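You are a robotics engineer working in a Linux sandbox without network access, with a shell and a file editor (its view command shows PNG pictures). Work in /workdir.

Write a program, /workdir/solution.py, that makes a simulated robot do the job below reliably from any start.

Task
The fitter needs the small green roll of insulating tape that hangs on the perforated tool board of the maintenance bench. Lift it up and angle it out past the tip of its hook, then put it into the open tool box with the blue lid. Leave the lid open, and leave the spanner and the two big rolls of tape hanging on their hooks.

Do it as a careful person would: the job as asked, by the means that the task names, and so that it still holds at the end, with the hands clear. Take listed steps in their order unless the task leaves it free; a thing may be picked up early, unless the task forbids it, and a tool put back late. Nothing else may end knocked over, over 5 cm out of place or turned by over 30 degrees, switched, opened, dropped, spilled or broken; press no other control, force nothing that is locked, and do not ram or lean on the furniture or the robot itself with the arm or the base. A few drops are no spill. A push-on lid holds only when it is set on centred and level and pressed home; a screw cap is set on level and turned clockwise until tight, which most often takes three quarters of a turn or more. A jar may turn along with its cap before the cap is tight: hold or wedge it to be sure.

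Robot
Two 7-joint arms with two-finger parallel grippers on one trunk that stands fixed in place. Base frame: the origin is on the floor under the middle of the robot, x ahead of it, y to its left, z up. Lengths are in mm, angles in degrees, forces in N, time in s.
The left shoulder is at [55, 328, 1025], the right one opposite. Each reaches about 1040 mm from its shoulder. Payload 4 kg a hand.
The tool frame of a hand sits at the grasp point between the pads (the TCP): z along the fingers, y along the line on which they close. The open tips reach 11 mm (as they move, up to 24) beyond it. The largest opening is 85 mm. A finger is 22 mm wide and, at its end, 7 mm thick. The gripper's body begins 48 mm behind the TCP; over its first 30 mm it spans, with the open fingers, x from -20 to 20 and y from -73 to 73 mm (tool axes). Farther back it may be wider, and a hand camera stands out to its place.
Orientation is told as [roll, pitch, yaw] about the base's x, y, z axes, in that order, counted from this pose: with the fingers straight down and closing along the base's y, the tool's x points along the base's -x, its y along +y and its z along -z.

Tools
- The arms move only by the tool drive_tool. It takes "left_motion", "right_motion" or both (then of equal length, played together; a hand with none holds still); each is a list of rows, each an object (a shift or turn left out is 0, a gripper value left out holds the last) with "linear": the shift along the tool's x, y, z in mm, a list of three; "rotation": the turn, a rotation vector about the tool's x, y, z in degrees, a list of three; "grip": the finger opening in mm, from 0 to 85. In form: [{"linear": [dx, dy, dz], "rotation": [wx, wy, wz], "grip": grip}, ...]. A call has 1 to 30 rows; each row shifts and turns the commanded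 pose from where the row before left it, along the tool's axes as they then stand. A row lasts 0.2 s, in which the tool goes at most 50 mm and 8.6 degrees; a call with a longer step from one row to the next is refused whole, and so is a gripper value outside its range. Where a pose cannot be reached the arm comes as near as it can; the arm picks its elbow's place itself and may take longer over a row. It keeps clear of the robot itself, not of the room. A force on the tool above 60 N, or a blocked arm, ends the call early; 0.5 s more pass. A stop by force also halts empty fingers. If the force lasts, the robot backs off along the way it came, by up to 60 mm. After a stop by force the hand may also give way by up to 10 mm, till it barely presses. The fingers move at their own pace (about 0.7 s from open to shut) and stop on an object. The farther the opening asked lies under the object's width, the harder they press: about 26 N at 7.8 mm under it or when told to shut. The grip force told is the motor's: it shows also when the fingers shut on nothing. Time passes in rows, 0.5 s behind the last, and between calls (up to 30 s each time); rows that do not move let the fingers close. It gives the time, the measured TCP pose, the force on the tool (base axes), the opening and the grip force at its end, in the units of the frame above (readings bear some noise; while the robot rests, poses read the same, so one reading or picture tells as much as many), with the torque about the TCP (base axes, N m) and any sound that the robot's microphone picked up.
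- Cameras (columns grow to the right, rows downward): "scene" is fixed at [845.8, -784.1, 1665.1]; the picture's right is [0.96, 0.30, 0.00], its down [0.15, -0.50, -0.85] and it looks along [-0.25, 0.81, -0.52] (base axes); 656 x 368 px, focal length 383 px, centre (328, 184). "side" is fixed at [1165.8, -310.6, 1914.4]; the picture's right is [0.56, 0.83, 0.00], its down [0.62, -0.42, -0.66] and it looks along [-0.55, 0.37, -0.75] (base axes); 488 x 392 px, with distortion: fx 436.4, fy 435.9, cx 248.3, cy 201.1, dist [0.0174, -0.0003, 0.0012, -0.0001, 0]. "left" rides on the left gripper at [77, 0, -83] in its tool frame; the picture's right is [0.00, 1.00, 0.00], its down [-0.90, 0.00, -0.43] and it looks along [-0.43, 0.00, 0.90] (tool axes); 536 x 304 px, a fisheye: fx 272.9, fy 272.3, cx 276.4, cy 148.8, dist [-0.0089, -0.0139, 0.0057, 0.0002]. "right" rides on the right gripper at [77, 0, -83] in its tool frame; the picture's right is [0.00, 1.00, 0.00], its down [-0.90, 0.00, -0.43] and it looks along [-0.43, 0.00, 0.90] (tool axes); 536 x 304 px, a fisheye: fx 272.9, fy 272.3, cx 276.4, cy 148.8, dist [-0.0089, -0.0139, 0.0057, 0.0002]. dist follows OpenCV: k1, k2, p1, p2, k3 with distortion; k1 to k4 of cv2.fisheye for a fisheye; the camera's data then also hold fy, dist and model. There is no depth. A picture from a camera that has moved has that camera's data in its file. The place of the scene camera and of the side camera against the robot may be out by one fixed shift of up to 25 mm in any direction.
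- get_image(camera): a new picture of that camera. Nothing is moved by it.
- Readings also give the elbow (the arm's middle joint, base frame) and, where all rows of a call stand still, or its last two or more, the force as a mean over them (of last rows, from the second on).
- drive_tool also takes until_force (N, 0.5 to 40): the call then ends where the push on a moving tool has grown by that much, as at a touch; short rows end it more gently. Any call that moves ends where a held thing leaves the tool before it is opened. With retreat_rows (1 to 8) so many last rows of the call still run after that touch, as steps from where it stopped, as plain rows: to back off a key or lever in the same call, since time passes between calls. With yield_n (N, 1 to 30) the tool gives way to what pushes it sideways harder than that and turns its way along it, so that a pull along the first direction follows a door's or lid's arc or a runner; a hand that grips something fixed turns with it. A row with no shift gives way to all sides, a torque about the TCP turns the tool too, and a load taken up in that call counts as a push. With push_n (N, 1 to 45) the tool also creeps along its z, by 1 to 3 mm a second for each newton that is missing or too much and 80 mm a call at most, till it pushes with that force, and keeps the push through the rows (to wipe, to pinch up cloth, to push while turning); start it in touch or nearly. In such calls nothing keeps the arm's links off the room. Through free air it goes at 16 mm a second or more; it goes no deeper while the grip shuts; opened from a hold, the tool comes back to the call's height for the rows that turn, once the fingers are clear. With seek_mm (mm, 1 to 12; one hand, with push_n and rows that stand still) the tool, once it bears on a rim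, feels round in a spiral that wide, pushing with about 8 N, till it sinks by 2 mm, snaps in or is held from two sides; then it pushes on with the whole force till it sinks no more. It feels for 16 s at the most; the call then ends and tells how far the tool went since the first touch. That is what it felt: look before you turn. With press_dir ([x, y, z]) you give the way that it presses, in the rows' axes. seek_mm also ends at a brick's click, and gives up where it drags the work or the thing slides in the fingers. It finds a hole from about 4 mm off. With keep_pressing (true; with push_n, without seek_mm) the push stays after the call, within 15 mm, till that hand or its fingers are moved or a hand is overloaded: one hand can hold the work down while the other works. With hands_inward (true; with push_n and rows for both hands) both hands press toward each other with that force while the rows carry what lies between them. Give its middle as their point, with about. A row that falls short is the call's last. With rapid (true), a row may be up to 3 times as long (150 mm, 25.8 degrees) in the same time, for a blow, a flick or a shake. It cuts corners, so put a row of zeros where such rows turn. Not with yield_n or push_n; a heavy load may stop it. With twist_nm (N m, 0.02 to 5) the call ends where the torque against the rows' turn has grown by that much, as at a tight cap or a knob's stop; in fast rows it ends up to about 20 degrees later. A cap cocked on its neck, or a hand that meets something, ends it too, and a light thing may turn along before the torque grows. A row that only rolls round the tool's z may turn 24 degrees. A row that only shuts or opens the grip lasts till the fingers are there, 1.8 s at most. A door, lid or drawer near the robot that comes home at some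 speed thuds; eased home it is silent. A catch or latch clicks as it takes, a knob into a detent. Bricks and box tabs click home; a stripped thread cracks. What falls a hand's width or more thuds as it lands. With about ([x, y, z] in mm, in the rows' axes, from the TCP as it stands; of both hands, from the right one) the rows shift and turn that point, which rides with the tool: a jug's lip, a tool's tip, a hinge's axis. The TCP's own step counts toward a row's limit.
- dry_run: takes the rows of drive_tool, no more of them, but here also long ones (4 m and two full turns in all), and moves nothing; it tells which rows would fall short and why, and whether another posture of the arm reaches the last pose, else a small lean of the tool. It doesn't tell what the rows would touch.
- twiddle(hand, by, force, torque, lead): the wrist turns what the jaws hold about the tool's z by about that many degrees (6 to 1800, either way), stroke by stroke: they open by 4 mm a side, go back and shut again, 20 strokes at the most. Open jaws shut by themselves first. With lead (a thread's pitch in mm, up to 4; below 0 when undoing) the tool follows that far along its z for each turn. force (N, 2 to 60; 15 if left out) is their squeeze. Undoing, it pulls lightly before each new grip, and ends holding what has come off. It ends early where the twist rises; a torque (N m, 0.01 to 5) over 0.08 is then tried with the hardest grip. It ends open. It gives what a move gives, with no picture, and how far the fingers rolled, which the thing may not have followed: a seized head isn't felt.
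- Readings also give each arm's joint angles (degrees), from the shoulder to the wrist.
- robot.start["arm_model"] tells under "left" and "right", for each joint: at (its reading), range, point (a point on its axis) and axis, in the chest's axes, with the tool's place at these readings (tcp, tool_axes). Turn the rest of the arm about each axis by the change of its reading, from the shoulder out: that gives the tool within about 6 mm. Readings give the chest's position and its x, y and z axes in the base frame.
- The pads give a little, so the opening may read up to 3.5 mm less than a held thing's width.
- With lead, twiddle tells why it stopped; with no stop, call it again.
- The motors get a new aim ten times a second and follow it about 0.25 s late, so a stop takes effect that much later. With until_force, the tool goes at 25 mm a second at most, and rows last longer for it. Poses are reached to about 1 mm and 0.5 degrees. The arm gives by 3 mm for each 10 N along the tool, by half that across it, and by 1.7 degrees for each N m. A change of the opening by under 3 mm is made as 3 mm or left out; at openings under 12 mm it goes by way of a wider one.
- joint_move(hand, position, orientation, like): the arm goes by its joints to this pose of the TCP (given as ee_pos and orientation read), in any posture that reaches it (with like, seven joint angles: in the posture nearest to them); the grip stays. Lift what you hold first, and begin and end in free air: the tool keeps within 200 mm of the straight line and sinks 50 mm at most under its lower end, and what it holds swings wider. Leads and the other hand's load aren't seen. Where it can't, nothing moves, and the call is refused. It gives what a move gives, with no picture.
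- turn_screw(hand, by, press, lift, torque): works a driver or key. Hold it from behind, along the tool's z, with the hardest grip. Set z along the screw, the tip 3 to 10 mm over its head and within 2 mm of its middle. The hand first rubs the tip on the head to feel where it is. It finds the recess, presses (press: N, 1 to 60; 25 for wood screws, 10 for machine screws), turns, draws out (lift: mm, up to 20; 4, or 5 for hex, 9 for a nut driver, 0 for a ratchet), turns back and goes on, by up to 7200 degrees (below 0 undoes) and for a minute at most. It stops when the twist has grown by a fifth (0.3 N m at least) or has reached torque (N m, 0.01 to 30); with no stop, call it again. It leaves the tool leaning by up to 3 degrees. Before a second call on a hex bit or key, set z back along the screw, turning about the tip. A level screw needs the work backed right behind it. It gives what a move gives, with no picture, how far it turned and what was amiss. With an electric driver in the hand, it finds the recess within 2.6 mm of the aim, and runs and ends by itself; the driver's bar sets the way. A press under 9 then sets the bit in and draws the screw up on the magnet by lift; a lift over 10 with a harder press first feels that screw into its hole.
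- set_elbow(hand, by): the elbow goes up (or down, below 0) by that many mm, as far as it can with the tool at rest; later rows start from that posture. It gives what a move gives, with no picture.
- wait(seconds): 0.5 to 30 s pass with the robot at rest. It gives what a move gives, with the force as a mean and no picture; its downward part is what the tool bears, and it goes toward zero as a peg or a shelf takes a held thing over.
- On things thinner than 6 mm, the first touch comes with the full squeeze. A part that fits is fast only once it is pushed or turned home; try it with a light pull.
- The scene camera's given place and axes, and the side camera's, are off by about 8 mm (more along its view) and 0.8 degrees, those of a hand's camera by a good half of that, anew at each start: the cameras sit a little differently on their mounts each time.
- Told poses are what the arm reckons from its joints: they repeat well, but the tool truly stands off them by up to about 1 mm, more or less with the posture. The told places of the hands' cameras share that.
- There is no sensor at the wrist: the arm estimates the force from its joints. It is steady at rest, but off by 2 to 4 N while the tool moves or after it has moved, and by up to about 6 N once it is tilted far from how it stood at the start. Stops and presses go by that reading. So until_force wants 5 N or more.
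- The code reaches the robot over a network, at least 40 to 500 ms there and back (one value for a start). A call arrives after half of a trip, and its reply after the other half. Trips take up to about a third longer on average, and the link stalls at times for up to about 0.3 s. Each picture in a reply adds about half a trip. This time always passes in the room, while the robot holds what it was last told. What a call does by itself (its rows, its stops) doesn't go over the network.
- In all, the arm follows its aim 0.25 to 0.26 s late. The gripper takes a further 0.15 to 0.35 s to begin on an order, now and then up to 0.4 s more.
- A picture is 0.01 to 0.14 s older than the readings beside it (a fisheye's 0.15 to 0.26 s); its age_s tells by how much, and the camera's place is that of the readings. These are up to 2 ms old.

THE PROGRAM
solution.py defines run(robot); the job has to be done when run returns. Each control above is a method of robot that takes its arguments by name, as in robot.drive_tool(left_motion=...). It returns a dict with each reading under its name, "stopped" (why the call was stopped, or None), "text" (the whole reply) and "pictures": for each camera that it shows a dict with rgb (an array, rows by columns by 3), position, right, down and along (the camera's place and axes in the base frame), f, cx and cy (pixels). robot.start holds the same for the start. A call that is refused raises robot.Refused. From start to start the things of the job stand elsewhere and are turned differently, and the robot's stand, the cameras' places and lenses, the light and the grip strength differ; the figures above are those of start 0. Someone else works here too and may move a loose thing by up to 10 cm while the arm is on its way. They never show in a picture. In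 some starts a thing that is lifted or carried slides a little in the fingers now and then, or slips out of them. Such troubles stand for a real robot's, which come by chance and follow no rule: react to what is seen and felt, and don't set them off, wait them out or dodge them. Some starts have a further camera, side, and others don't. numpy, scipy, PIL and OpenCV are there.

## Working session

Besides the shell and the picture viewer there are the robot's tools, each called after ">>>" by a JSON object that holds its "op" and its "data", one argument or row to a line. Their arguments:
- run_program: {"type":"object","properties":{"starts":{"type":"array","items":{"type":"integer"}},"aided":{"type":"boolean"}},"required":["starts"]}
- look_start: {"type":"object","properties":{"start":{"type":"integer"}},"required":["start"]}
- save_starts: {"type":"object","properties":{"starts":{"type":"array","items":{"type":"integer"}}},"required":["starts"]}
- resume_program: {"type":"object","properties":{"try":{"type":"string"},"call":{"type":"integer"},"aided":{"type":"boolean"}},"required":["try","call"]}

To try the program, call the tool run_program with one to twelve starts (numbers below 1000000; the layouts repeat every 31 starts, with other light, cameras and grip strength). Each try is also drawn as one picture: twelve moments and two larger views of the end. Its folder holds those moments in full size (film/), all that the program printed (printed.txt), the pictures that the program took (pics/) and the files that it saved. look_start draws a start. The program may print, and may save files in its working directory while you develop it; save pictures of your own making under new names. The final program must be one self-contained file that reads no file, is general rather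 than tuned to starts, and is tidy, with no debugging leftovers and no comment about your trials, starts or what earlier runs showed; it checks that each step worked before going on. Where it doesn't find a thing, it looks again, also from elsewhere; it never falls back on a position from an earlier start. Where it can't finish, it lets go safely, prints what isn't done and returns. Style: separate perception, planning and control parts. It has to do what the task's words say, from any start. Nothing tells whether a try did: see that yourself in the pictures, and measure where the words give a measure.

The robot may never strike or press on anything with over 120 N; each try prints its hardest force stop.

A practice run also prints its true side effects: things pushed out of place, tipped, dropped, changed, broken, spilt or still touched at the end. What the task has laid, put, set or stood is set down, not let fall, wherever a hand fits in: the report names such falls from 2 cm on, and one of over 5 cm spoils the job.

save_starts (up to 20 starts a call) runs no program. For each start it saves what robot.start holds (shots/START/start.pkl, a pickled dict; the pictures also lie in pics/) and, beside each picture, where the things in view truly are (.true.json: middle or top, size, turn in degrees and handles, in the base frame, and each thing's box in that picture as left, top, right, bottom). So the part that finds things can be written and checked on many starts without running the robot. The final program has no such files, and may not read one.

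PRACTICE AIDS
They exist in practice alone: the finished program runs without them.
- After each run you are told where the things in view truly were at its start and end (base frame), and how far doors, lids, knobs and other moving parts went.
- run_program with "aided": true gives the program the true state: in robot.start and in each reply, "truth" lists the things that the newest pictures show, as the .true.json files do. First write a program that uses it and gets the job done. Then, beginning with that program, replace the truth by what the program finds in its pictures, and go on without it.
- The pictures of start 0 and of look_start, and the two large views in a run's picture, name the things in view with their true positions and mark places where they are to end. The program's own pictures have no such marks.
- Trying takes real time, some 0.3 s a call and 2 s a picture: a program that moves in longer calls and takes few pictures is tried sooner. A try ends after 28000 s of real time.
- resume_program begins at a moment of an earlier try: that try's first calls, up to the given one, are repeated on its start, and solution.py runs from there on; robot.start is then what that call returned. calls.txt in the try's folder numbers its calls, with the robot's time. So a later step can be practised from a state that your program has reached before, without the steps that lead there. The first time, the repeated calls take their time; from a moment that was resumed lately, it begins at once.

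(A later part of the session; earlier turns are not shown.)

```bash
cd /workdir; cat shots/1/pics/*.true.json; echo; cat > /tmp/t.py <<'E'
import pickle,json,os,numpy as np
for s in range(40):
    d=pickle.load(open(f'shots/{s}/start.pkl','rb'))
    t=json.load(open(f'shots/{s}/pics/000_scene.true.json'))['things']
    print(s,[ list(x.values()) for x in t],'side' in d['pictures'])
    p=d['pictures']
    print('    ',d['left_ee_pos'],d['right_ee_pos'],d['chest position'],p['scene']['position'],p['scene']['along'],p['scene']['rgb'].shape,p['scene']['f'],p['scene'].get('model'),p['left']['rgb'].shape,p['left']['f'],p['left'].get('model'))
E
python3 /tmp/t.py
```

```text
{"time_s": 0.0, "things": [{"name": "insulating tape", "centre": [832.0, 270.0, 1220.0], "size": [62.0, 62.0, 19.0], "yaw": 170.0, "tilt": 93, "foot_top_z": [1181.0, 1258.0]}, {"name": "tool box", "centre": [592.0, -233.0, 881.0], "size": [400.0, 208.0, 123.0], "yaw": -178.0, "tilt": 0, "foot_top_z": [820.0, 943.0], "box": [-20, 19, 121, 274]}, {"name": "tool box lid", "centre": [600.0, -407.0, 1037.0], "handles": [[599.0, -400.0, 1149.0]], "moves": "turns", "axis": [1.0, 0.04, 0.0], "pivot": [597.0, -339.0, 944.0], "now": 105.0, "shut_open": [0.0, 105.0], "box": [-26, 116, 50, 317]}, {"name": "spanner", "centre": [831.0, 290.0, 1330.0], "size": [174.0, 30.0, 9.0], "yaw": -104.0, "tilt": 92, "foot_top_z": [1243.0, 1417.0], "handles": [[832.0, 290.0, 1330.0]]}]}{"time_s": 0.0, "things": [{"name": "insulating tape", "centre": [832.0, 270.0, 1220.0], "size": [62.0, 62.0, 19.0], "yaw": 170.0, "tilt": 93, "foot_top_z": [1181.0, 1258.0]}, {"name": "tool box", "centre": [592.0, -233.0, 881.0], "size": [400.0, 208.0, 123.0], "yaw": -178.0, "tilt": 0, "foot_top_z": [820.0, 943.0], "box": [263, 96, 436, 321]}, {"name":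 "tool box lid", "centre": [600.0, -407.0, 1037.0], "handles": [[599.0, -400.0, 1149.0]], "moves": "turns", "axis": [1.0, 0.04, 0.0], "pivot": [597.0, -339.0, 944.0], "now": 105.0, "shut_open": [0.0, 105.0], "box": [74, 133, 278, 361]}, {"name": "spanner", "centre": [831.0, 290.0, 1330.0], "size": [174.0, 30.0, 9.0], "yaw": -104.0, "tilt": 92, "foot_top_z": [1243.0, 1417.0], "handles": [[832.0, 290.0, 1330.0]]}]}{"time_s": 0.0, "things": [{"name": "insulating tape", "centre": [832.0, 270.0, 1220.0], "size": [62.0, 62.0, 19.0], "yaw": 170.0, "tilt": 93, "foot_top_z": [1181.0, 1258.0], "box": [494, 65, 531, 100]}, {"name": "tool box", "centre": [592.0, -233.0, 881.0], "size": [400.0, 208.0, 123.0], "yaw": -178.0, "tilt": 0, "foot_top_z": [820.0, 943.0], "box": [147, 186, 356, 368]}, {"name": "tool box lid", "centre": [600.0, -407.0, 1037.0], "handles": [[599.0, -400.0, 1149.0]], "moves": "turns", "axis": [1.0, 0.04, 0.0], "pivot": [597.0, -339.0, 944.0], "now": 105.0, "shut_open": [0.0, 105.0], "box": [70, 207, 288, 368]}, {"name": "spanner", "centre": [831.0, 290.0, 1330.0], "size": [174.0, 30.0, 9.0], "yaw": -104.0, "tilt": 92, "foot_top_z": [1243.0, 1417.0], "handles": [[832.0, 290.0, 1330.0]], "box": [514, 0, 551, 70]}]}{"time_s": 0.0, "things": [{"name": "insulating tape", "centre": [832.0, 270.0, 1220.0], "size": [62.0, 62.0, 19.0], "yaw": 170.0, "tilt": 93, "foot_top_z": [1181.0, 1258.0], "box": [265, 61, 287, 84]}, {"name": "tool box", "centre": [592.0, -233.0, 881.0], "size": [400.0, 208.0, 123.0], "yaw": -178.0, "tilt": 0, "foot_top_z": [820.0, 943.0], "box": [191, 236, 355, 378]}, {"name": "tool box lid", "centre": [600.0, -407.0, 1037.0], "handles": [[599.0, -400.0, 1149.0]], "moves": "turns", "axis": [1.0, 0.04, 0.0], "pivot": [597.0, -339.0, 944.0], "now": 105.0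, "shut_open": [0.0, 105.0], "box": [227, 252, 411, 376]}, {"name": "spanner", "centre": [831.0, 290.0, 1330.0], "size": [174.0, 30.0, 9.0], "yaw": -104.0, "tilt": 92, "foot_top_z": [1243.0, 1417.0], "handles": [[832.0, 290.0, 1330.0]], "box": [268, 4, 279, 63]}]}
0 [['insulating tape', [932.0, 270.0, 1220.0], [62.0, 62.0, 19.0], 170.0, 93, [1181.0, 1258.0], [458, 118, 483, 142]], ['tool box', [587.0, -128.0, 881.0], [400.0, 208.0, 123.0], -80.0, 0, [820.0, 943.0], [250, 225, 355, 368]]] True
     [372.9, 335.2, 1129.2] [373.8, -335.5, 1129.3] [0.0, 0.0, 1024.9] [ 845.8 -784.1 1665.1] [-0.2518  0.8144 -0.5228] (368, 656, 3) 382.6 None (304, 536, 3) 272.9 fisheye
1 [['insulating tape', [832.0, 270.0, 1220.0], [62.0, 62.0, 19.0], 170.0, 93, [1181.0, 1258.0], [494, 65, 531, 100]], ['tool box', [592.0, -233.0, 881.0], [400.0, 208.0, 123.0], -178.0, 0, [820.0, 943.0], [147, 186, 356, 368]], ['tool box lid', [600.0, -407.0, 1037.0], [[599.0, -400.0, 1149.0]], 'turns', [1.0, 0.04, 0.0], [597.0, -339.0, 944.0], 105.0, [0.0, 105.0], [70, 207, 288, 368]], ['spanner', [831.0, 290.0, 1330.0], [174.0, 30.0, 9.0], -104.0, 92, [1243.0, 1417.0], [[832.0, 290.0, 1330.0]], [514, 0, 551, 70]]] True
     [485.0, 226.3, 1129.3] [373.8, -334.4, 1129.0] [0.2, -0.1, 1024.9] [1037.1 -510.3 1858.5] [-0.4117  0.481  -0.7741] (368, 656, 3) 505.5 None (304, 536, 3) 272.9 fisheye
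2 [['insulating tape', [782.0, 220.0, 1220.0], [62.0, 62.0, 19.0], 170.0, 93, [1181.0, 1258.0], [435, 40, 464, 69]], ['tool box', [699.0, -204.0, 881.0], [400.0, 208.0, 123.0], -57.0, 0, [820.0, 943.0], [297, 189, 451, 368]], ['spanner', [781.0, 240.0, 1330.0], [174.0, 30.0, 9.0], -104.0, 92, [1243.0, 1417.0], [[782.0, 240.0, 1330.0]], [446, 0, 465, 41]]] True
     [472.3, 485.5, 1129.6] [373.8, -335.2, 1129.6] [-0.1, -0.0, 1024.5] [ 770.7 -755.5 1747.2] [-0.2018  0.6784 -0.7064] (368, 656, 3) 439.2 None (304, 536, 3) 272.9 fisheye
3 [['insulating tape', [832.0, 320.0, 1220.0], [62.0, 62.0, 19.0], 170.0, 93, [1181.0, 1258.0], [327, 92, 343, 109]], ['tool box', [633.0, -164.0, 881.0], [400.0, 208.0, 123.0], 118.0, 0, [820.0, 943.0], [295, 212, 435, 320]], ['tool box lid', [479.0, -247.0, 1037.0], [[486.0, -243.0, 1149.0]], 'turns', [0.47, -0.88, 0.0], [540.0, -214.0, 944.0], 105.0, [0.0, 105.0], [266, 199, 422, 312]], ['spanner', [831.0, 340.0, 1330.0], [174.0, 30.0, 9.0], -104.0, 92, [1243.0, 1417.0], [[832.0, 340.0, 1330.0]], [329, 46, 337, 92]]] True
     [485.5, 227.2, 1129.4] [373.8, -335.5, 1129.3] [-0.1, -0.1, 1024.9] [ 152.6 -709.9 1651.4] [ 0.4327  0.7105 -0.5549] (368, 656, 3) 326.1 None (304, 536, 3) 272.9 fisheye
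4 [['insulating tape', [832.0, 320.0, 1220.0], [62.0, 62.0, 19.0], 170.0, 93, [1181.0, 1258.0], [453, 126, 478, 150]], ['tool box', [725.0, -26.0, 881.0], [400.0, 208.0, 123.0], 65.0, 0, [820.0, 943.0], [296, 238, 466, 368]], ['tool box lid', [567.0, 49.0, 1037.0], [[574.0, 46.0, 1149.0]], 'turns', [-0.43, -0.9, 0.0], [629.0, 19.0, 944.0], 105.0, [0.0, 105.0], [265, 167, 402, 302]], ['spanner', [831.0, 340.0, 1330.0], [174.0, 30.0, 9.0], -104.0, 92, [1243.0, 1417.0], [[832.0, 340.0, 1330.0]], [462, 61, 483, 127]]] True
     [485.3, 226.8, 1129.6] [373.7, -335.2, 1129.4] [0.0, -0.1, 1024.6] [ 876.3 -771.9 1638.5] [-0.3359  0.8131 -0.4754] (368, 656, 3) 410.0 None (304, 536, 3) 272.9 fisheye
5 [['insulating tape', [782.0, 270.0, 1220.0], [62.0, 62.0, 19.0], 170.0, 93, [1181.0, 1258.0], [480, 62, 514, 94]], ['tool box', [676.0, -158.0, 881.0], [400.0, 208.0, 123.0], 115.0, 0, [820.0, 943.0], [269, 201, 394, 368]], ['tool box lid', [518.0, -232.0, 1037.0], [[525.0, -229.0, 1149.0]], 'turns', [0.43, -0.9, 0.0], [580.0, -203.0, 944.0], 105.0, [0.0, 105.0], [193, 136, 300, 368]], ['spanner', [781.0, 290.0, 1330.0], [174.0, 30.0, 9.0], -104.0, 92, [1243.0, 1417.0], [[782.0, 290.0, 1330.0]], [496, 0, 528, 65]]] True
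     [485.2, 226.8, 1129.7] [374.2, -335.2, 1129.4] [-0.1, -0.1, 1024.7] [ 936.9 -592.5 1855.8] [-0.3434  0.5412 -0.7676] (368, 656, 3) 505.5 None (304, 536, 3) 272.9 fisheye
6 [['insulating tape', [782.0, 220.0, 1220.0], [62.0, 62.0, 19.0], 170.0, 93, [1181.0, 1258.0], [491, 94, 524, 128]], ['tool box', [651.0, -290.0, 881.0], [400.0, 208.0, 123.0], -41.0, 0, [820.0, 943.0], [158, 201, 316, 368]], ['tool box lid', [765.0, -158.0, 1037.0], [[760.0, -163.0, 1149.0]], 'turns', [-0.76, 0.65, 0.0], [720.0, -210.0, 944.0], 105.0, [0.0, 105.0], [274, 140, 366, 364]], ['spanner', [781.0, 240.0, 1330.0], [174.0, 30.0, 9.0], -104.0, 92, [1243.0, 1417.0], [[782.0, 240.0, 1330.0]], [511, 5, 548, 99]]] True
     [472.1, 486.0, 1129.3] [372.7, -335.1, 1129.2] [-0.0, 0.0, 1024.7] [1333.4 -517.6 1705.2] [-0.6757  0.4016 -0.6182] (368, 656, 3) 505.5 None (304, 536, 3) 272.9 fisheye
7 [['insulating tape', [782.0, 220.0, 1220.0], [62.0, 62.0, 19.0], 170.0, 93, [1181.0, 1258.0], [426, 34, 456, 63]], ['tool box', [626.0, -337.0, 881.0], [400.0, 208.0, 123.0], 162.0, 0, [820.0, 943.0], [198, 217, 392, 368]], ['tool box lid', [573.0, -503.0, 1037.0], [[576.0, -496.0, 1149.0]], 'turns', [0.95, -0.3, 0.0], [594.0, -438.0, 944.0], 105.0, [0.0, 105.0], [135, 271, 301, 368]], ['spanner', [781.0, 240.0, 1330.0], [174.0, 30.0, 9.0], -104.0, 92, [1243.0, 1417.0], [[782.0, 240.0, 1330.0]], [438, 0, 458, 36]]] True
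     [472.3, 485.9, 1129.5] [373.3, -335.9, 1129.4] [-0.1, 0.1, 1024.7] [ 783.2 -611.4 1999.6] [-0.171   0.4747 -0.8634] (368, 656, 3) 475.4 None (304, 536, 3) 272.9 fisheye
8 [['insulating tape', [832.0, 170.0, 1220.0], [62.0, 62.0, 19.0], 170.0, 93, [1181.0, 1258.0], [319, 42, 345, 68]], ['tool box', [792.0, -207.0, 881.0], [400.0, 208.0, 123.0], -90.0, 0, [820.0, 943.0], [304, 172, 440, 343]]] True
     [373.5, 335.5, 1129.4] [373.8, -334.5, 1129.0] [-0.0, -0.1, 1024.8] [ 527.  -591.3 1878.5] [ 0.1906  0.5278 -0.8277] (368, 656, 3) 408.6 None (304, 536, 3) 272.9 fisheye
9 [['insulating tape', [433.0, 814.0, 1220.0], [62.0, 62.0, 19.0], -145.0, 93, [1181.0, 1258.0], [497, 71, 522, 95]], ['tool box', [851.0, 524.0, 881.0], [400.0, 208.0, 123.0], -132.0, 0, [820.0, 943.0], [406, 251, 595, 368]]] True
     [373.6, 335.4, 1129.0] [373.7, -335.7, 1129.6] [-0.1, 0.1, 1024.8] [1267.2  -93.6 1890.8] [-0.6729  0.2971 -0.6775] (368, 656, 3) 486.1 None (304, 536, 3) 272.9 fisheye
10 [['insulating tape', [782.0, 270.0, 1220.0], [62.0, 62.0, 19.0], 170.0, 93, [1181.0, 1258.0], [405, 56, 429, 80]], ['tool box', [701.0, -313.0, 881.0], [400.0, 208.0, 123.0], 2.0, 0, [820.0, 943.0], [268, 267, 445, 368]], ['spanner', [781.0, 290.0, 1330.0], [174.0, 30.0, 9.0], -104.0, 92, [1243.0, 1417.0], [[782.0, 290.0, 1330.0]], [413, 0, 434, 57]], ['tool box lid', [696.0, -138.0, 1037.0], [[697.0, -146.0, 1149.0]], 'turns', [-1.0, -0.03, 0.0], [698.0, -207.0, 944.0], 105.0, [0.0, 105.0], [280, 193, 460, 281]]] True
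     [485.3, 226.9, 1129.5] [373.9, -335.2, 1129.5] [0.1, 0.1, 1024.8] [ 663.8 -657.5 1902. ] [-0.0763  0.5765 -0.8135] (368, 656, 3) 404.5 None (304, 536, 3) 272.9 fisheye
11 [['insulating tape', [832.0, 270.0, 1220.0], [62.0, 62.0, 19.0], 170.0, 93, [1181.0, 1258.0], [513, 84, 550, 119]], ['tool box', [707.0, -141.0, 881.0], [400.0, 208.0, 123.0], 177.0, 0, [820.0, 943.0], [241, 207, 444, 368]], ['tool box lid', [697.0, -315.0, 1037.0], [[698.0, -308.0, 1149.0]], 'turns', [1.0, -0.06, 0.0], [701.0, -247.0, 944.0], 105.0, [0.0, 105.0], [164, 191, 353, 368]], ['spanner', [831.0, 290.0, 1330.0], [174.0, 30.0, 9.0], -104.0, 92, [1243.0, 1417.0], [[832.0, 290.0, 1330.0]], [532, 0, 574, 87]]] True
     [485.6, 226.3, 1129.7] [373.8, -335.2, 1129.3] [0.2, 0.1, 1024.7] [1144.6 -564.5 1720.8] [-0.5244  0.5414 -0.6572] (368, 656, 3) 505.5 None (304, 536, 3) 272.9 fisheye
12 [['insulating tape', [832.0, 270.0, 1220.0], [62.0, 62.0, 19.0], 170.0, 93, [1181.0, 1258.0], [474, 118, 498, 143]], ['tool box', [572.0, -259.0, 881.0], [400.0, 208.0, 123.0], 25.0, 0, [820.0, 943.0], [185, 200, 346, 318]], ['tool box lid', [497.0, -101.0, 1037.0], [[500.0, -108.0, 1149.0]], 'turns', [-0.9, -0.43, 0.0], [527.0, -163.0, 944.0], 105.0, [0.0, 105.0], [230, 130, 365, 236]], ['spanner', [831.0, 290.0, 1330.0], [174.0, 30.0, 9.0], -104.0, 92, [1243.0, 1417.0], [[832.0, 290.0, 1330.0]], [487, 54, 511, 121]]] True
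     [485.0, 226.5, 1129.7] [373.7, -335.4, 1129.3] [0.2, -0.1, 1024.9] [1533.4 -733.  1824.2] [-0.6718  0.499  -0.5474] (368, 656, 3) 505.5 None (304, 536, 3) 272.9 fisheye
13 [['insulating tape', [832.0, 270.0, 1220.0], [62.0, 62.0, 19.0], 170.0, 93, [1181.0, 1258.0], [475, 86, 508, 117]], ['tool box', [659.0, -234.0, 881.0], [400.0, 208.0, 123.0], 36.0, 0, [820.0, 943.0], [167, 253, 376, 368]], ['tool box lid', [556.0, -93.0, 1037.0], [[561.0, -99.0, 1149.0]], 'turns', [-0.81, -0.59, 0.0], [597.0, -148.0, 944.0], 105.0, [0.0, 105.0], [179, 159, 378, 257]], ['spanner', [831.0, 290.0, 1330.0], [174.0, 30.0, 9.0], -104.0, 92, [1243.0, 1417.0], [[832.0, 290.0, 1330.0]], [491, 5, 526, 89]]] True
     [485.2, 227.0, 1129.4] [373.8, -335.2, 1129.3] [-0.0, 0.1, 1024.9] [1085.5 -636.9 1800.4] [-0.4454  0.5725 -0.6884] (368, 656, 3) 505.5 None (304, 536, 3) 272.9 fisheye
14 [['insulating tape', [782.0, 220.0, 1220.0], [62.0, 62.0, 19.0], 170.0, 93, [1181.0, 1258.0], [491, 86, 527, 122]], ['tool box', [748.0, -191.0, 881.0], [400.0, 208.0, 123.0], -64.0, 0, [820.0, 943.0], [224, 214, 408, 368]], ['spanner', [781.0, 240.0, 1330.0], [174.0, 30.0, 9.0], -104.0, 92, [1243.0, 1417.0], [[782.0, 240.0, 1330.0]], [511, 0, 555, 91]]] True
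     [472.7, 485.5, 1129.6] [373.4, -335.4, 1129.3] [-0.0, 0.1, 1024.8] [1165.7 -524.  1772.6] [-0.5408  0.4622 -0.7028] (368, 656, 3) 505.5 None (304, 536, 3) 272.9 fisheye
15 [['insulating tape', [832.0, 270.0, 1220.0], [62.0, 62.0, 19.0], 170.0, 93, [1181.0, 1258.0], [300, 59, 321, 81]], ['tool box', [758.0, -228.0, 881.0], [400.0, 208.0, 123.0], 171.0, 0, [820.0, 943.0], [325, 194, 479, 323]], ['tool box lid', [731.0, -401.0, 1037.0], [[732.0, -393.0, 1149.0]], 'turns', [0.99, -0.16, 0.0], [741.0, -333.0, 944.0], 105.0, [0.0, 105.0], [364, 188, 535, 311]], ['spanner', [831.0, 290.0, 1330.0], [174.0, 30.0, 9.0], -104.0, 92, [1243.0, 1417.0], [[832.0, 290.0, 1330.0]], [299, 0, 311, 60]]] True
     [485.4, 226.7, 1129.5] [373.7, -335.4, 1129.8] [-0.1, -0.0, 1024.7] [ 6.0000e-01 -8.4560e+02  1.8765e+03] [ 0.4869  0.626  -0.6092] (368, 656, 3) 505.5 None (304, 536, 3) 272.9 fisheye
16 [['insulating tape', [782.0, 220.0, 1220.0], [62.0, 62.0, 19.0], 170.0, 93, [1181.0, 1258.0], [434, 89, 459, 113]], ['tool box', [625.0, -218.0, 881.0], [400.0, 208.0, 123.0], 154.0, 0, [820.0, 943.0], [273, 212, 419, 366]], ['tool box lid', [548.0, -375.0, 1037.0], [[552.0, -368.0, 1149.0]], 'turns', [0.9, -0.44, 0.0], [578.0, -313.0, 944.0], 105.0, [0.0, 105.0], [210, 193, 356, 351]], ['spanner', [781.0, 240.0, 1330.0], [174.0, 30.0, 9.0], -104.0, 92, [1243.0, 1417.0], [[782.0, 240.0, 1330.0]], [443, 27, 463, 90]]] True
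     [472.3, 486.0, 1130.2] [485.3, -227.6, 1129.1] [0.0, 0.0, 1024.7] [  983.5 -1044.9  1865.2] [-0.3051  0.7444 -0.5939] (368, 656, 3) 505.5 None (304, 536, 3) 272.9 fisheye
17 [['insulating tape', [682.0, 420.0, 1220.0], [62.0, 62.0, 19.0], 170.0, 93, [1181.0, 1258.0], [449, 130, 470, 151]], ['tool box', [322.0, -13.0, 881.0], [400.0, 208.0, 123.0], 77.0, 0, [820.0, 943.0], [228, 227, 364, 360]], ['spanner', [681.0, 440.0, 1330.0], [174.0, 30.0, 9.0], -104.0, 92, [1243.0, 1417.0], [[682.0, 440.0, 1330.0]], [456, 76, 473, 131]], ['tool box lid', [152.0, 25.0, 1037.0], [[159.0, 24.0, 1149.0]], 'turns', [-0.22, -0.98, 0.0], [219.0, 10.0, 944.0], 105.0, [0.0, 105.0], [191, 168, 308, 297]]] True
     [373.8, 335.9, 1129.2] [373.6, -335.2, 1129.2] [-0.1, 0.2, 1024.7] [  790.7 -1022.3  1902.4] [-0.2862  0.8083 -0.5145] (368, 656, 3) 505.5 None (304, 536, 3) 272.9 fisheye
18 [['insulating tape', [832.0, 320.0, 1220.0], [62.0, 62.0, 19.0], 170.0, 93, [1181.0, 1258.0], [509, 78, 544, 112]], ['tool box', [762.0, -175.0, 881.0], [400.0, 208.0, 123.0], -76.0, 0, [820.0, 943.0], [206, 210, 405, 368]], ['spanner', [831.0, 340.0, 1330.0], [174.0, 30.0, 9.0], -104.0, 92, [1243.0, 1417.0], [[832.0, 340.0, 1330.0]], [529, 0, 573, 83]]] True
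     [485.4, 226.7, 1129.5] [374.4, -334.5, 1129.5] [0.1, -0.0, 1024.6] [1172.9 -472.  1835.1] [-0.4988  0.4384 -0.7477] (368, 656, 3) 505.5 None (304, 536, 3) 272.9 fisheye
19 [['insulating tape', [832.0, 320.0, 1220.0], [62.0, 62.0, 19.0], 170.0, 93, [1181.0, 1258.0], [494, 57, 530, 91]], ['tool box', [807.0, -145.0, 881.0], [400.0, 208.0, 123.0], -101.0, 0, [820.0, 943.0], [224, 205, 439, 368]], ['spanner', [831.0, 340.0, 1330.0], [174.0, 30.0, 9.0], -104.0, 92, [1243.0, 1417.0], [[832.0, 340.0, 1330.0]], [515, 5, 549, 62]]] True
     [486.1, 226.5, 1129.6] [374.2, -335.3, 1130.0] [-0.1, -0.1, 1024.8] [1037.6 -427.2 1932.2] [-0.3673  0.3831 -0.8475] (368, 656, 3) 505.5 None (304, 536, 3) 272.9 fisheye
20 [['insulating tape', [782.0, 320.0, 1220.0], [62.0, 62.0, 19.0], 170.0, 93, [1181.0, 1258.0], [502, 61, 535, 98]], ['tool box', [732.0, -259.0, 881.0], [400.0, 208.0, 123.0], 3.0, 0, [820.0, 943.0], [143, 182, 309, 368]], ['tool box lid', [723.0, -85.0, 1037.0], [[723.0, -92.0, 1149.0]], 'turns', [-1.0, -0.05, 0.0], [726.0, -153.0, 944.0], 105.0, [0.0, 105.0], [238, 98, 367, 315]]] True
     [302.1, 580.1, 1129.4] [374.0, -335.3, 1129.4] [-0.1, 0.1, 1024.7] [1381.4 -308.4 1697.5] [-0.6786  0.2977 -0.6715] (368, 656, 3) 505.5 None (304, 536, 3) 272.9 fisheye
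21 [['insulating tape', [782.0, 270.0, 1220.0], [62.0, 62.0, 19.0], 170.0, 93, [1181.0, 1258.0], [499, 144, 533, 185]], ['tool box', [678.0, -130.0, 881.0], [400.0, 208.0, 123.0], 86.0, 0, [820.0, 943.0], [154, 220, 376, 362]], ['tool box lid', [504.0, -118.0, 1037.0], [[511.0, -118.0, 1149.0]], 'turns', [-0.07, -1.0, 0.0], [572.0, -122.0, 944.0], 105.0, [0.0, 105.0], [142, 120, 355, 238]], ['spanner', [781.0, 290.0, 1330.0], [174.0, 30.0, 9.0], -104.0, 92, [1243.0, 1417.0], [[782.0, 290.0, 1330.0]], [524, 101, 551, 153]]] True
     [485.0, 226.5, 1129.3] [373.5, -334.9, 1129.1] [0.1, 0.0, 1024.8] [1318.5 -149.7 1723.8] [-0.7188  0.1805 -0.6714] (368, 656, 3) 505.5 None (304, 536, 3) 272.9 fisheye
22 [['insulating tape', [832.0, 170.0, 1220.0], [62.0, 62.0, 19.0], 170.0, 93, [1181.0, 1258.0], [232, 55, 258, 84]], ['tool box', [841.0, -267.0, 881.0], [400.0, 208.0, 123.0], -92.0, 0, [820.0, 943.0], [295, 188, 496, 359]]] True
     [373.8, 335.1, 1129.1] [373.8, -335.4, 1129.4] [-0.1, -0.0, 1024.6] [ 188.6 -709.1 1663.3] [ 0.5871  0.5546 -0.5897] (368, 656, 3) 489.3 None (304, 536, 3) 272.9 fisheye
23 [['insulating tape', [832.0, 320.0, 1220.0], [62.0, 62.0, 19.0], 170.0, 93, [1181.0, 1258.0], [512, 108, 546, 143]], ['tool box', [638.0, -213.0, 881.0], [400.0, 208.0, 123.0], -141.0, 0, [820.0, 943.0], [144, 198, 348, 344]], ['tool box lid', [747.0, -349.0, 1037.0], [[742.0, -343.0, 1149.0]], 'turns', [0.78, 0.63, 0.0], [704.0, -296.0, 944.0], 105.0, [0.0, 105.0], [82, 254, 318, 357]], ['spanner', [831.0, 340.0, 1330.0], [174.0, 30.0, 9.0], -104.0, 92, [1243.0, 1417.0], [[832.0, 340.0, 1330.0]], [534, 75, 561, 116]]] True
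     [485.3, 226.7, 1130.0] [373.7, -334.9, 1129.3] [0.0, -0.1, 1024.8] [1161.7 -335.1 1931.4] [-0.4831  0.3251 -0.813 ] (368, 656, 3) 505.5 None (304, 536, 3) 272.9 fisheye
24 [['insulating tape', [782.0, 320.0, 1220.0], [62.0, 62.0, 19.0], 170.0, 93, [1181.0, 1258.0], [469, 64, 503, 95]], ['tool box', [710.0, -155.0, 881.0], [400.0, 208.0, 123.0], -1.0, 0, [820.0, 943.0], [231, 237, 455, 368]]] True
     [283.6, 596.3, 1129.6] [373.7, -335.3, 1129.2] [-0.0, -0.1, 1024.8] [ 883.1 -566.5 1839.8] [-0.3248  0.5766 -0.7497] (368, 656, 3) 505.5 None (304, 536, 3) 272.9 fisheye
25 [['insulating tape', [832.0, 170.0, 1220.0], [62.0, 62.0, 19.0], 170.0, 93, [1181.0, 1258.0], [376, 49, 397, 72]], ['tool box', [605.0, -259.0, 881.0], [400.0, 208.0, 123.0], 174.0, 0, [820.0, 943.0], [334, 203, 492, 340]], ['tool box lid', [588.0, -433.0, 1037.0], [[589.0, -425.0, 1149.0]], 'turns', [1.0, -0.1, 0.0], [595.0, -364.0, 944.0], 105.0, [0.0, 105.0], [376, 219, 551, 339]]] True
     [373.9, 335.1, 1129.7] [372.8, -335.4, 1129.7] [0.0, 0.1, 1024.8] [ -17.1 -746.7 2028.6] [ 0.3957  0.5542 -0.7324] (368, 656, 3) 505.5 None (304, 536, 3) 272.9 fisheye
26 [['insulating tape', [832.0, 270.0, 1220.0], [62.0, 62.0, 19.0], 170.0, 93, [1181.0, 1258.0], [379, 53, 402, 78]], ['tool box', [877.0, -240.0, 881.0], [400.0, 208.0, 123.0], -165.0, 0, [820.0, 943.0], [306, 238, 490, 364]], ['spanner', [831.0, 290.0, 1330.0], [174.0, 30.0, 9.0], -104.0, 92, [1243.0, 1417.0], [[832.0, 290.0, 1330.0]], [386, 0, 400, 54]]] True
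     [485.4, 226.9, 1129.8] [374.1, -335.2, 1129.1] [-0.2, 0.1, 1024.8] [ 741.7 -808.6 1676.6] [-0.0755  0.7653 -0.6392] (368, 656, 3) 415.5 None (304, 536, 3) 272.9 fisheye
27 [['insulating tape', [782.0, 220.0, 1220.0], [62.0, 62.0, 19.0], 170.0, 93, [1181.0, 1258.0], [489, 78, 525, 117]], ['tool box', [714.0, -170.0, 881.0], [400.0, 208.0, 123.0], -178.0, 0, [820.0, 943.0], [204, 181, 396, 368]], ['tool box lid', [719.0, -345.0, 1037.0], [[719.0, -337.0, 1149.0]], 'turns', [1.0, 0.03, 0.0], [717.0, -276.0, 944.0], 105.0, [0.0, 105.0], [127, 153, 285, 368]], ['spanner', [781.0, 240.0, 1330.0], [174.0, 30.0, 9.0], -104.0, 92, [1243.0, 1417.0], [[782.0, 240.0, 1330.0]], [511, 0, 549, 84]]] True
     [472.1, 486.1, 1129.5] [373.5, -335.3, 1129.2] [-0.0, 0.1, 1024.8] [1251.8 -383.2 1716.7] [-0.6159  0.3432 -0.7091] (368, 656, 3) 505.5 None (304, 536, 3) 272.9 fisheye
28 [['insulating tape', [732.0, 370.0, 1220.0], [62.0, 62.0, 19.0], 170.0, 93, [1181.0, 1258.0], [501, 106, 532, 141]], ['tool box', [630.0, -143.0, 881.0], [400.0, 208.0, 123.0], -42.0, 0, [820.0, 943.0], [164, 173, 327, 367]], ['spanner', [731.0, 390.0, 1330.0], [174.0, 30.0, 9.0], -104.0, 92, [1243.0, 1417.0], [[732.0, 390.0, 1330.0]], [522, 73, 546, 114]]] True
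     [373.6, 335.0, 1129.5] [373.4, -335.0, 1128.9] [0.1, 0.1, 1024.8] [1215.1 -192.8 1862.8] [-0.5888  0.2321 -0.7743] (368, 656, 3) 505.5 None (304, 536, 3) 272.9 fisheye
29 [['insulating tape', [832.0, 170.0, 1220.0], [62.0, 62.0, 19.0], 170.0, 93, [1181.0, 1258.0], [434, 96, 462, 120]], ['tool box', [701.0, -144.0, 881.0], [400.0, 208.0, 123.0], 121.0, 0, [820.0, 943.0], [294, 169, 377, 314]], ['tool box lid', [551.0, -233.0, 1037.0], [[557.0, -229.0, 1149.0]], 'turns', [0.51, -0.86, 0.0], [610.0, -198.0, 944.0], 105.0, [0.0, 105.0], [243, 128, 299, 300]]] True
     [373.5, 336.1, 1129.9] [373.9, -335.0, 1129.4] [-0.1, -0.1, 1024.8] [ 983.7 -662.4 2187.4] [-0.2749  0.4471 -0.8512] (368, 656, 3) 505.5 None (304, 536, 3) 272.9 fisheye
30 [['insulating tape', [782.0, 220.0, 1220.0], [62.0, 62.0, 19.0], 170.0, 93, [1181.0, 1258.0], [360, 48, 383, 72]], ['tool box', [823.0, -311.0, 881.0], [400.0, 208.0, 123.0], -164.0, 0, [820.0, 943.0], [306, 229, 484, 355]], ['spanner', [781.0, 240.0, 1330.0], [174.0, 30.0, 9.0], -104.0, 92, [1243.0, 1417.0], [[782.0, 240.0, 1330.0]], [367, 0, 379, 49]]] True
     [472.2, 486.2, 1129.6] [373.9, -334.8, 1128.9] [0.1, -0.0, 1024.7] [ 666.3 -738.6 1826.4] [-0.0027  0.6311 -0.7757] (368, 656, 3) 378.3 None (304, 536, 3) 272.9 fisheye
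31 [['insulating tape', [932.0, 270.0, 1220.0], [62.0, 62.0, 19.0], 170.0, 93, [1181.0, 1258.0], [506, 173, 544, 209]], ['tool box', [587.0, -128.0, 881.0], [400.0, 208.0, 123.0], -80.0, 0, [820.0, 943.0], [145, 203, 328, 368]]] True
     [374.0, 335.3, 1129.8] [374.2, -335.6, 1129.8] [0.0, 0.1, 1024.9] [1134.8 -390.9 1896.5] [-0.5047  0.4378 -0.7441] (368, 656, 3) 505.5 None (304, 536, 3) 272.9 fisheye
32 [['insulating tape', [832.0, 270.0, 1220.0], [62.0, 62.0, 19.0], 170.0, 93, [1181.0, 1258.0], [483, 74, 518, 107]], ['tool box', [592.0, -233.0, 881.0], [400.0, 208.0, 123.0], -178.0, 0, [820.0, 943.0], [159, 221, 368, 368]], ['tool box lid', [600.0, -407.0, 1037.0], [[599.0, -400.0, 1149.0]], 'turns', [1.0, 0.04, 0.0], [597.0, -339.0, 944.0], 105.0, [0.0, 105.0], [66, 224, 297, 368]], ['spanner', [831.0, 290.0, 1330.0], [174.0, 30.0, 9.0], -104.0, 92, [1243.0, 1417.0], [[832.0, 290.0, 1330.0]], [499, 0, 529, 76]]] True
     [485.1, 227.0, 1129.5] [373.5, -335.2, 1129.3] [-0.1, 0.1, 1025.0] [1056.1 -653.4 1706.8] [-0.4582  0.6307 -0.6264] (368, 656, 3) 505.5 None (304, 536, 3) 272.9 fisheye
33 [['insulating tape', [782.0, 220.0, 1220.0], [62.0, 62.0, 19.0], 170.0, 93, [1181.0, 1258.0], [438, 108, 463, 132]], ['tool box', [699.0, -204.0, 881.0], [400.0, 208.0, 123.0], -57.0, 0, [820.0, 943.0], [279, 209, 368, 360]], ['spanner', [781.0, 240.0, 1330.0], [174.0, 30.0, 9.0], -104.0, 92, [1243.0, 1417.0], [[782.0, 240.0, 1330.0]], [450, 75, 467, 110]]] True
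     [472.0, 485.2, 1129.2] [373.5, -335.3, 1129.4] [-0.1, 0.0, 1024.9] [1133.6 -754.7 2133.3] [-0.3837  0.4997 -0.7766] (368, 656, 3) 505.5 None (304, 536, 3) 272.9 fisheye
34 [['insulating tape', [832.0, 320.0, 1220.0], [62.0, 62.0, 19.0], 170.0, 93, [1181.0, 1258.0], [484, 58, 518, 89]], ['tool box', [633.0, -164.0, 881.0], [400.0, 208.0, 123.0], 118.0, 0, [820.0, 943.0], [259, 207, 371, 368]], ['tool box lid', [479.0, -247.0, 1037.0], [[486.0, -243.0, 1149.0]], 'turns', [0.47, -0.88, 0.0], [540.0, -214.0, 944.0], 105.0, [0.0, 105.0], [181, 155, 266, 368]], ['spanner', [831.0, 340.0, 1330.0], [174.0, 30.0, 9.0], -104.0, 92, [1243.0, 1417.0], [[832.0, 340.0, 1330.0]], [500, 0, 530, 60]]] True
     [485.1, 227.3, 1129.4] [373.3, -335.4, 1129.1] [0.1, 0.1, 1024.8] [ 883.5 -594.3 1909.8] [-0.2679  0.5485 -0.792 ] (368, 656, 3) 505.5 None (304, 536, 3) 272.9 fisheye
35 [['insulating tape', [832.0, 320.0, 1220.0], [62.0, 62.0, 19.0], 170.0, 93, [1181.0, 1258.0], [507, 117, 542, 155]], ['tool box', [725.0, -26.0, 881.0], [400.0, 208.0, 123.0], 65.0, 0, [820.0, 943.0], [210, 209, 418, 329]], ['tool box lid', [567.0, 49.0, 1037.0], [[574.0, 46.0, 1149.0]], 'turns', [-0.43, -0.9, 0.0], [629.0, 19.0, 944.0], 105.0, [0.0, 105.0], [220, 114, 420, 214]], ['spanner', [831.0, 340.0, 1330.0], [174.0, 30.0, 9.0], -104.0, 92, [1243.0, 1417.0], [[832.0, 340.0, 1330.0]], [531, 52, 568, 125]]] True
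     [484.9, 227.2, 1129.2] [373.9, -335.2, 1129.1] [0.1, 0.1, 1024.8] [1307.  -242.1 1783.5] [-0.6432  0.2752 -0.7146] (368, 656, 3) 505.5 None (304, 536, 3) 272.9 fisheye
36 [['insulating tape', [782.0, 270.0, 1220.0], [62.0, 62.0, 19.0], 170.0, 93, [1181.0, 1258.0], [473, 65, 507, 98]], ['tool box', [676.0, -158.0, 881.0], [400.0, 208.0, 123.0], 115.0, 0, [820.0, 943.0], [286, 222, 412, 368]], ['tool box lid', [518.0, -232.0, 1037.0], [[525.0, -229.0, 1149.0]], 'turns', [0.43, -0.9, 0.0], [580.0, -203.0, 944.0], 105.0, [0.0, 105.0], [203, 149, 301, 368]], ['spanner', [781.0, 290.0, 1330.0], [174.0, 30.0, 9.0], -104.0, 92, [1243.0, 1417.0], [[782.0, 290.0, 1330.0]], [487, 0, 514, 67]]] True
     [485.3, 226.7, 1129.3] [373.7, -334.9, 1129.7] [-0.0, -0.0, 1024.8] [ 915.9 -717.8 1738.3] [-0.3402  0.6638 -0.6661] (368, 656, 3) 505.5 None (304, 536, 3) 272.9 fisheye
37 [['insulating tape', [782.0, 220.0, 1220.0], [62.0, 62.0, 19.0], 170.0, 93, [1181.0, 1258.0], [490, 89, 524, 121]], ['tool box', [651.0, -290.0, 881.0], [400.0, 208.0, 123.0], -41.0, 0, [820.0, 943.0], [219, 230, 346, 368]], ['tool box lid', [765.0, -158.0, 1037.0], [[760.0, -163.0, 1149.0]], 'turns', [-0.76, 0.65, 0.0], [720.0, -210.0, 944.0], 105.0, [0.0, 105.0], [327, 155, 425, 368]], ['spanner', [781.0, 240.0, 1330.0], [174.0, 30.0, 9.0], -104.0, 92, [1243.0, 1417.0], [[782.0, 240.0, 1330.0]], [507, 3, 543, 92]]] True
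     [472.4, 486.1, 1129.2] [374.0, -336.3, 1129.4] [0.0, 0.0, 1024.8] [1149.7 -692.5 1723.2] [-0.542   0.5728 -0.6149] (368, 656, 3) 505.5 None (304, 536, 3) 272.9 fisheye
38 [['insulating tape', [782.0, 220.0, 1220.0], [62.0, 62.0, 19.0], 170.0, 93, [1181.0, 1258.0], [446, 55, 476, 84]], ['tool box', [626.0, -337.0, 881.0], [400.0, 208.0, 123.0], 162.0, 0, [820.0, 943.0], [205, 241, 423, 368]], ['tool box lid', [573.0, -503.0, 1037.0], [[576.0, -496.0, 1149.0]], 'turns', [0.95, -0.3, 0.0], [594.0, -438.0, 944.0], 105.0, [0.0, 105.0], [125, 246, 306, 368]], ['spanner', [781.0, 240.0, 1330.0], [174.0, 30.0, 9.0], -104.0, 92, [1243.0, 1417.0], [[782.0, 240.0, 1330.0]], [458, 0, 478, 56]]] True
     [472.1, 485.9, 1129.5] [373.5, -335.6, 1129.4] [-0.0, 0.1, 1024.6] [ 863.9 -840.8 1719.2] [-0.2873  0.7085 -0.6445] (368, 656, 3) 482.1 None (304, 536, 3) 272.9 fisheye
39 [['insulating tape', [832.0, 170.0, 1220.0], [62.0, 62.0, 19.0], 170.0, 93, [1181.0, 1258.0], [440, 47, 468, 75]], ['tool box', [792.0, -207.0, 881.0], [400.0, 208.0, 123.0], -90.0, 0, [820.0, 943.0], [357, 188, 468, 368]]] True
     [373.7, 335.1, 1129.4] [374.5, -335.7, 1129.4] [0.1, 0.1, 1024.7] [ 701.9 -753.4 1708.4] [-0.1191  0.6941 -0.7099] (368, 656, 3) 409.1 None (304, 536, 3) 272.9 fisheye
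```

```bash
cd /workdir; mkdir -p view; cat > mont.py <<'E'
import sys,cv2,numpy as np
def montage(ims,cols,scale=1.0,labels=None):
    h=max(i.shape[0] for i in ims); w=max(i.shape[1] for i in ims)
    rows=(len(ims)+cols-1)//cols
    M=np.zeros((rows*h,cols*w,3),np.uint8)
    for k,i in enumerate(ims):
        i=i.copy()
        if labels: cv2.putText(i,str(labels[k]),(4,18),0,0.6,(0,255,255),2)
        M[k//cols*h:k//cols*h+i.shape[0],k%cols*w:k%cols*w+i.shape[1]]=i
    return cv2.resize(M,None,fx=scale,fy=scale,interpolation=cv2.INTER_AREA if scale<1 else cv2.INTER_CUBIC)
E
python3 -c "
from mont import *
S=[1,3,9,10,17,20,21,22,24,25,28,29]
cv2.imwrite('view/m.png',montage([cv2.imread(f'shots/{s}/pics/000_scene.png') for s in S],3,1,S))
"
```

```text
(no output)
```

View /workdir/view/m.png

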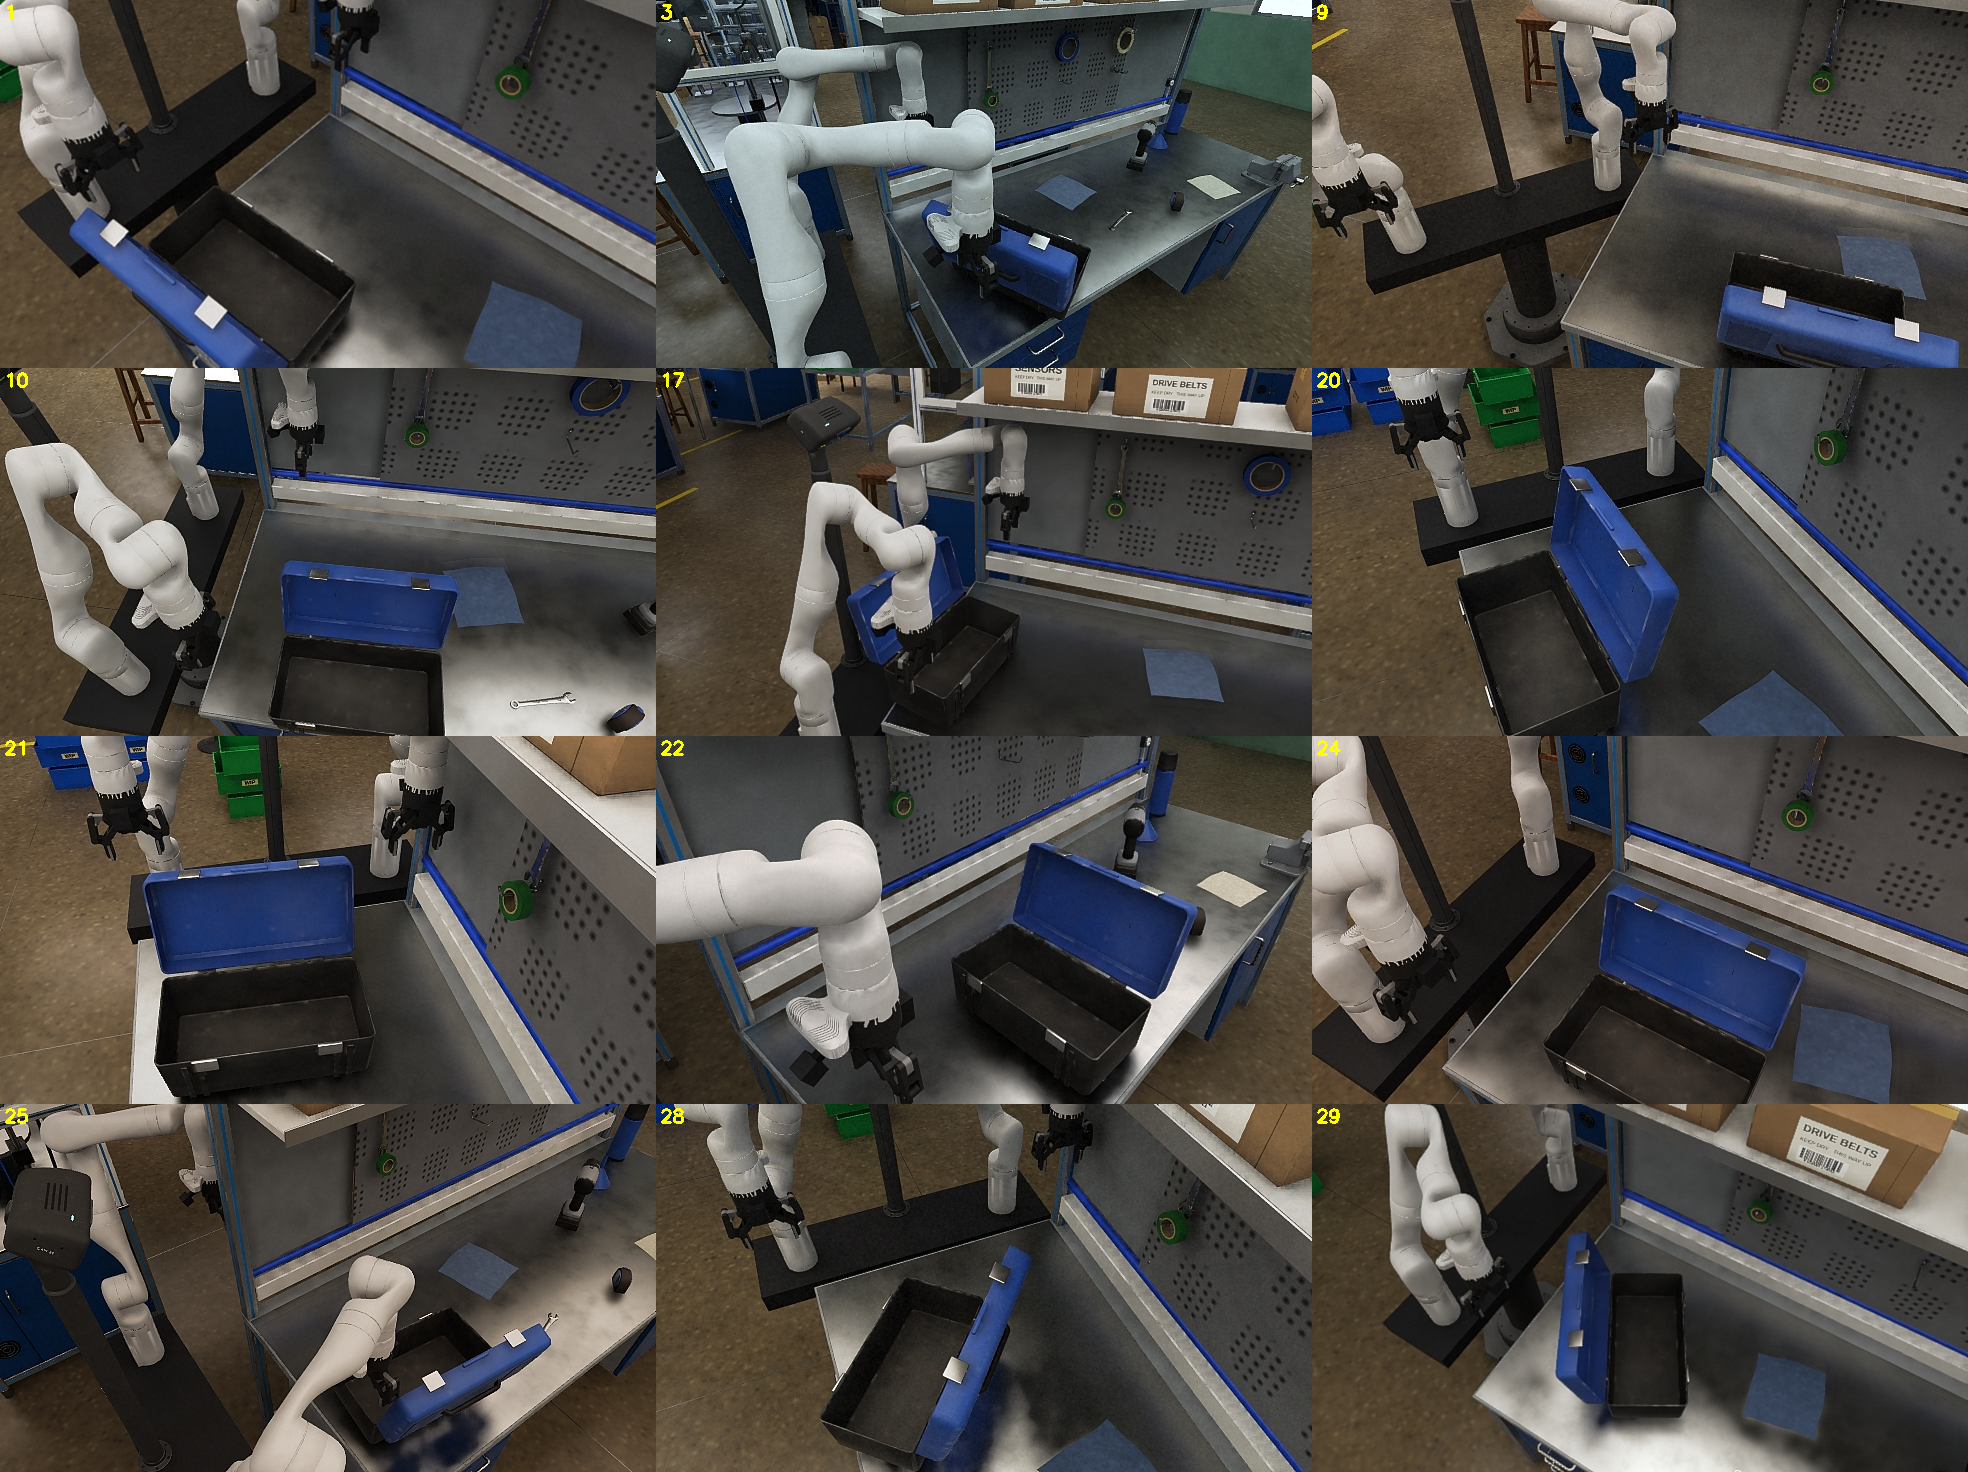

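```bash
cd /workdir; cat > dev.py <<'E'
import pickle,json,os,numpy as np,cv2
from mont import montage
def load(s):
    d=pickle.load(open(f'/workdir/shots/{s}/start.pkl','rb'))
    T={}
    for c in d['pictures']:
        for x in json.load(open(f'/workdir/shots/{s}/pics/000_{c}.true.json'))['things']: T[x['name']]=x
    return d,T
def proj(p,X):
    X=np.atleast_2d(np.asarray(X,float))-p['position']
    x,y,z=X@np.asarray(p['right']),X@np.asarray(p['down']),X@np.asarray(p['along'])
    m=p.get('model'); fy=p.get('fy',p['f'])
    if m=='fisheye':
        r=np.hypot(x,y)+1e-9; t=np.arctan2(r,z); k=p['dist']
        td=t*(1+k[0]*t**2+k[1]*t**4+k[2]*t**6+k[3]*t**8); a,b=x/r*td,y/r*td
    else:
        z=np.where(z>1,z,np.nan)
        a,b=x/z,y/z
        if m:
            k=p['dist']; r2=a*a+b*b; g=1+k[0]*r2+k[1]*r2**2+k[4]*r2**3
            a,b=a*g+2*k[2]*a*b+k[3]*(r2+2*a*a), b*g+k[2]*(r2+2*b*b)+2*k[3]*a*b
    return np.c_[p['f']*a+p['cx'],fy*b+p['cy']]
def ray(p,uv):
    uv=np.atleast_2d(np.asarray(uv,float)); K=np.array([[p['f'],0,p['cx']],[0,p.get('fy',p['f']),p['cy']],[0,0,1]])
    m=p.get('model')
    if m=='fisheye': n=cv2.fisheye.undistortPoints(uv[:,None],K,np.asarray(p['dist']))[:,0]
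    else: n=cv2.undistortPoints(uv[:,None],K,np.asarray(p.get('dist',np.zeros(5)),float))[:,0]
    d=n[:,:1]*p['right']+n[:,1:]*np.asarray(p['down'])+p['along']
    return d/np.linalg.norm(d,axis=1,keepdims=True)
def bgr(p,g=1.0):
    return (255*(p['rgb'][...,::-1]/255.)**g).astype(np.uint8)
def rz(a):
    a=np.radians(a);return np.array([[np.cos(a),-np.sin(a),0],[np.sin(a),np.cos(a),0],[0,0,1]])
def bench(T):
    t=T['insulating tape']; return np.array(t['centre'][:2]+[0]),rz(t['yaw']-170)
def drawbox(im,p,lo,hi,o,R,sc,col):
    import itertools
    C=np.array(list(itertools.product(*zip(lo,hi))),float)
    for i in range(8):
        for j in range(i+1,8):
            if bin(i^j).count('1')==1:
                L=np.linspace(C[i],C[j],40)@R.T+o; q=proj(p,L); q=q[np.isfinite(q).all(1)&(np.abs(q)<3000).all(1)]
                if len(q)>1: cv2.polylines(im,[np.round((q+.5)*sc-.5).astype(np.int32)],False,col,1)
E
python3 -c "
from dev import *
ims=[]
for s,c in [(3,'scene'),(25,'scene'),(17,'scene'),(21,'scene')]:
    d,T=load(s);p=d['pictures'][c];im=cv2.resize(bgr(p,.7),None,fx=1.5,fy=1.5,interpolation=cv2.INTER_CUBIC)
    o,R=bench(T)
    drawbox(im,p,(-440,-680,790),(1400,70,820),o,R,1.5,(0,255,0))
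    drawbox(im,p,(-440,30,820),(-400,70,1900),o,R,1.5,(0,0,255))
    drawbox(im,p,(-440,-230,1520),(1400,70,1550),o,R,1.5,(255,0,255))
    ims.append(im)
cv2.imwrite('view/m.png',montage(ims,2))
"
```

```text
(no output)
```

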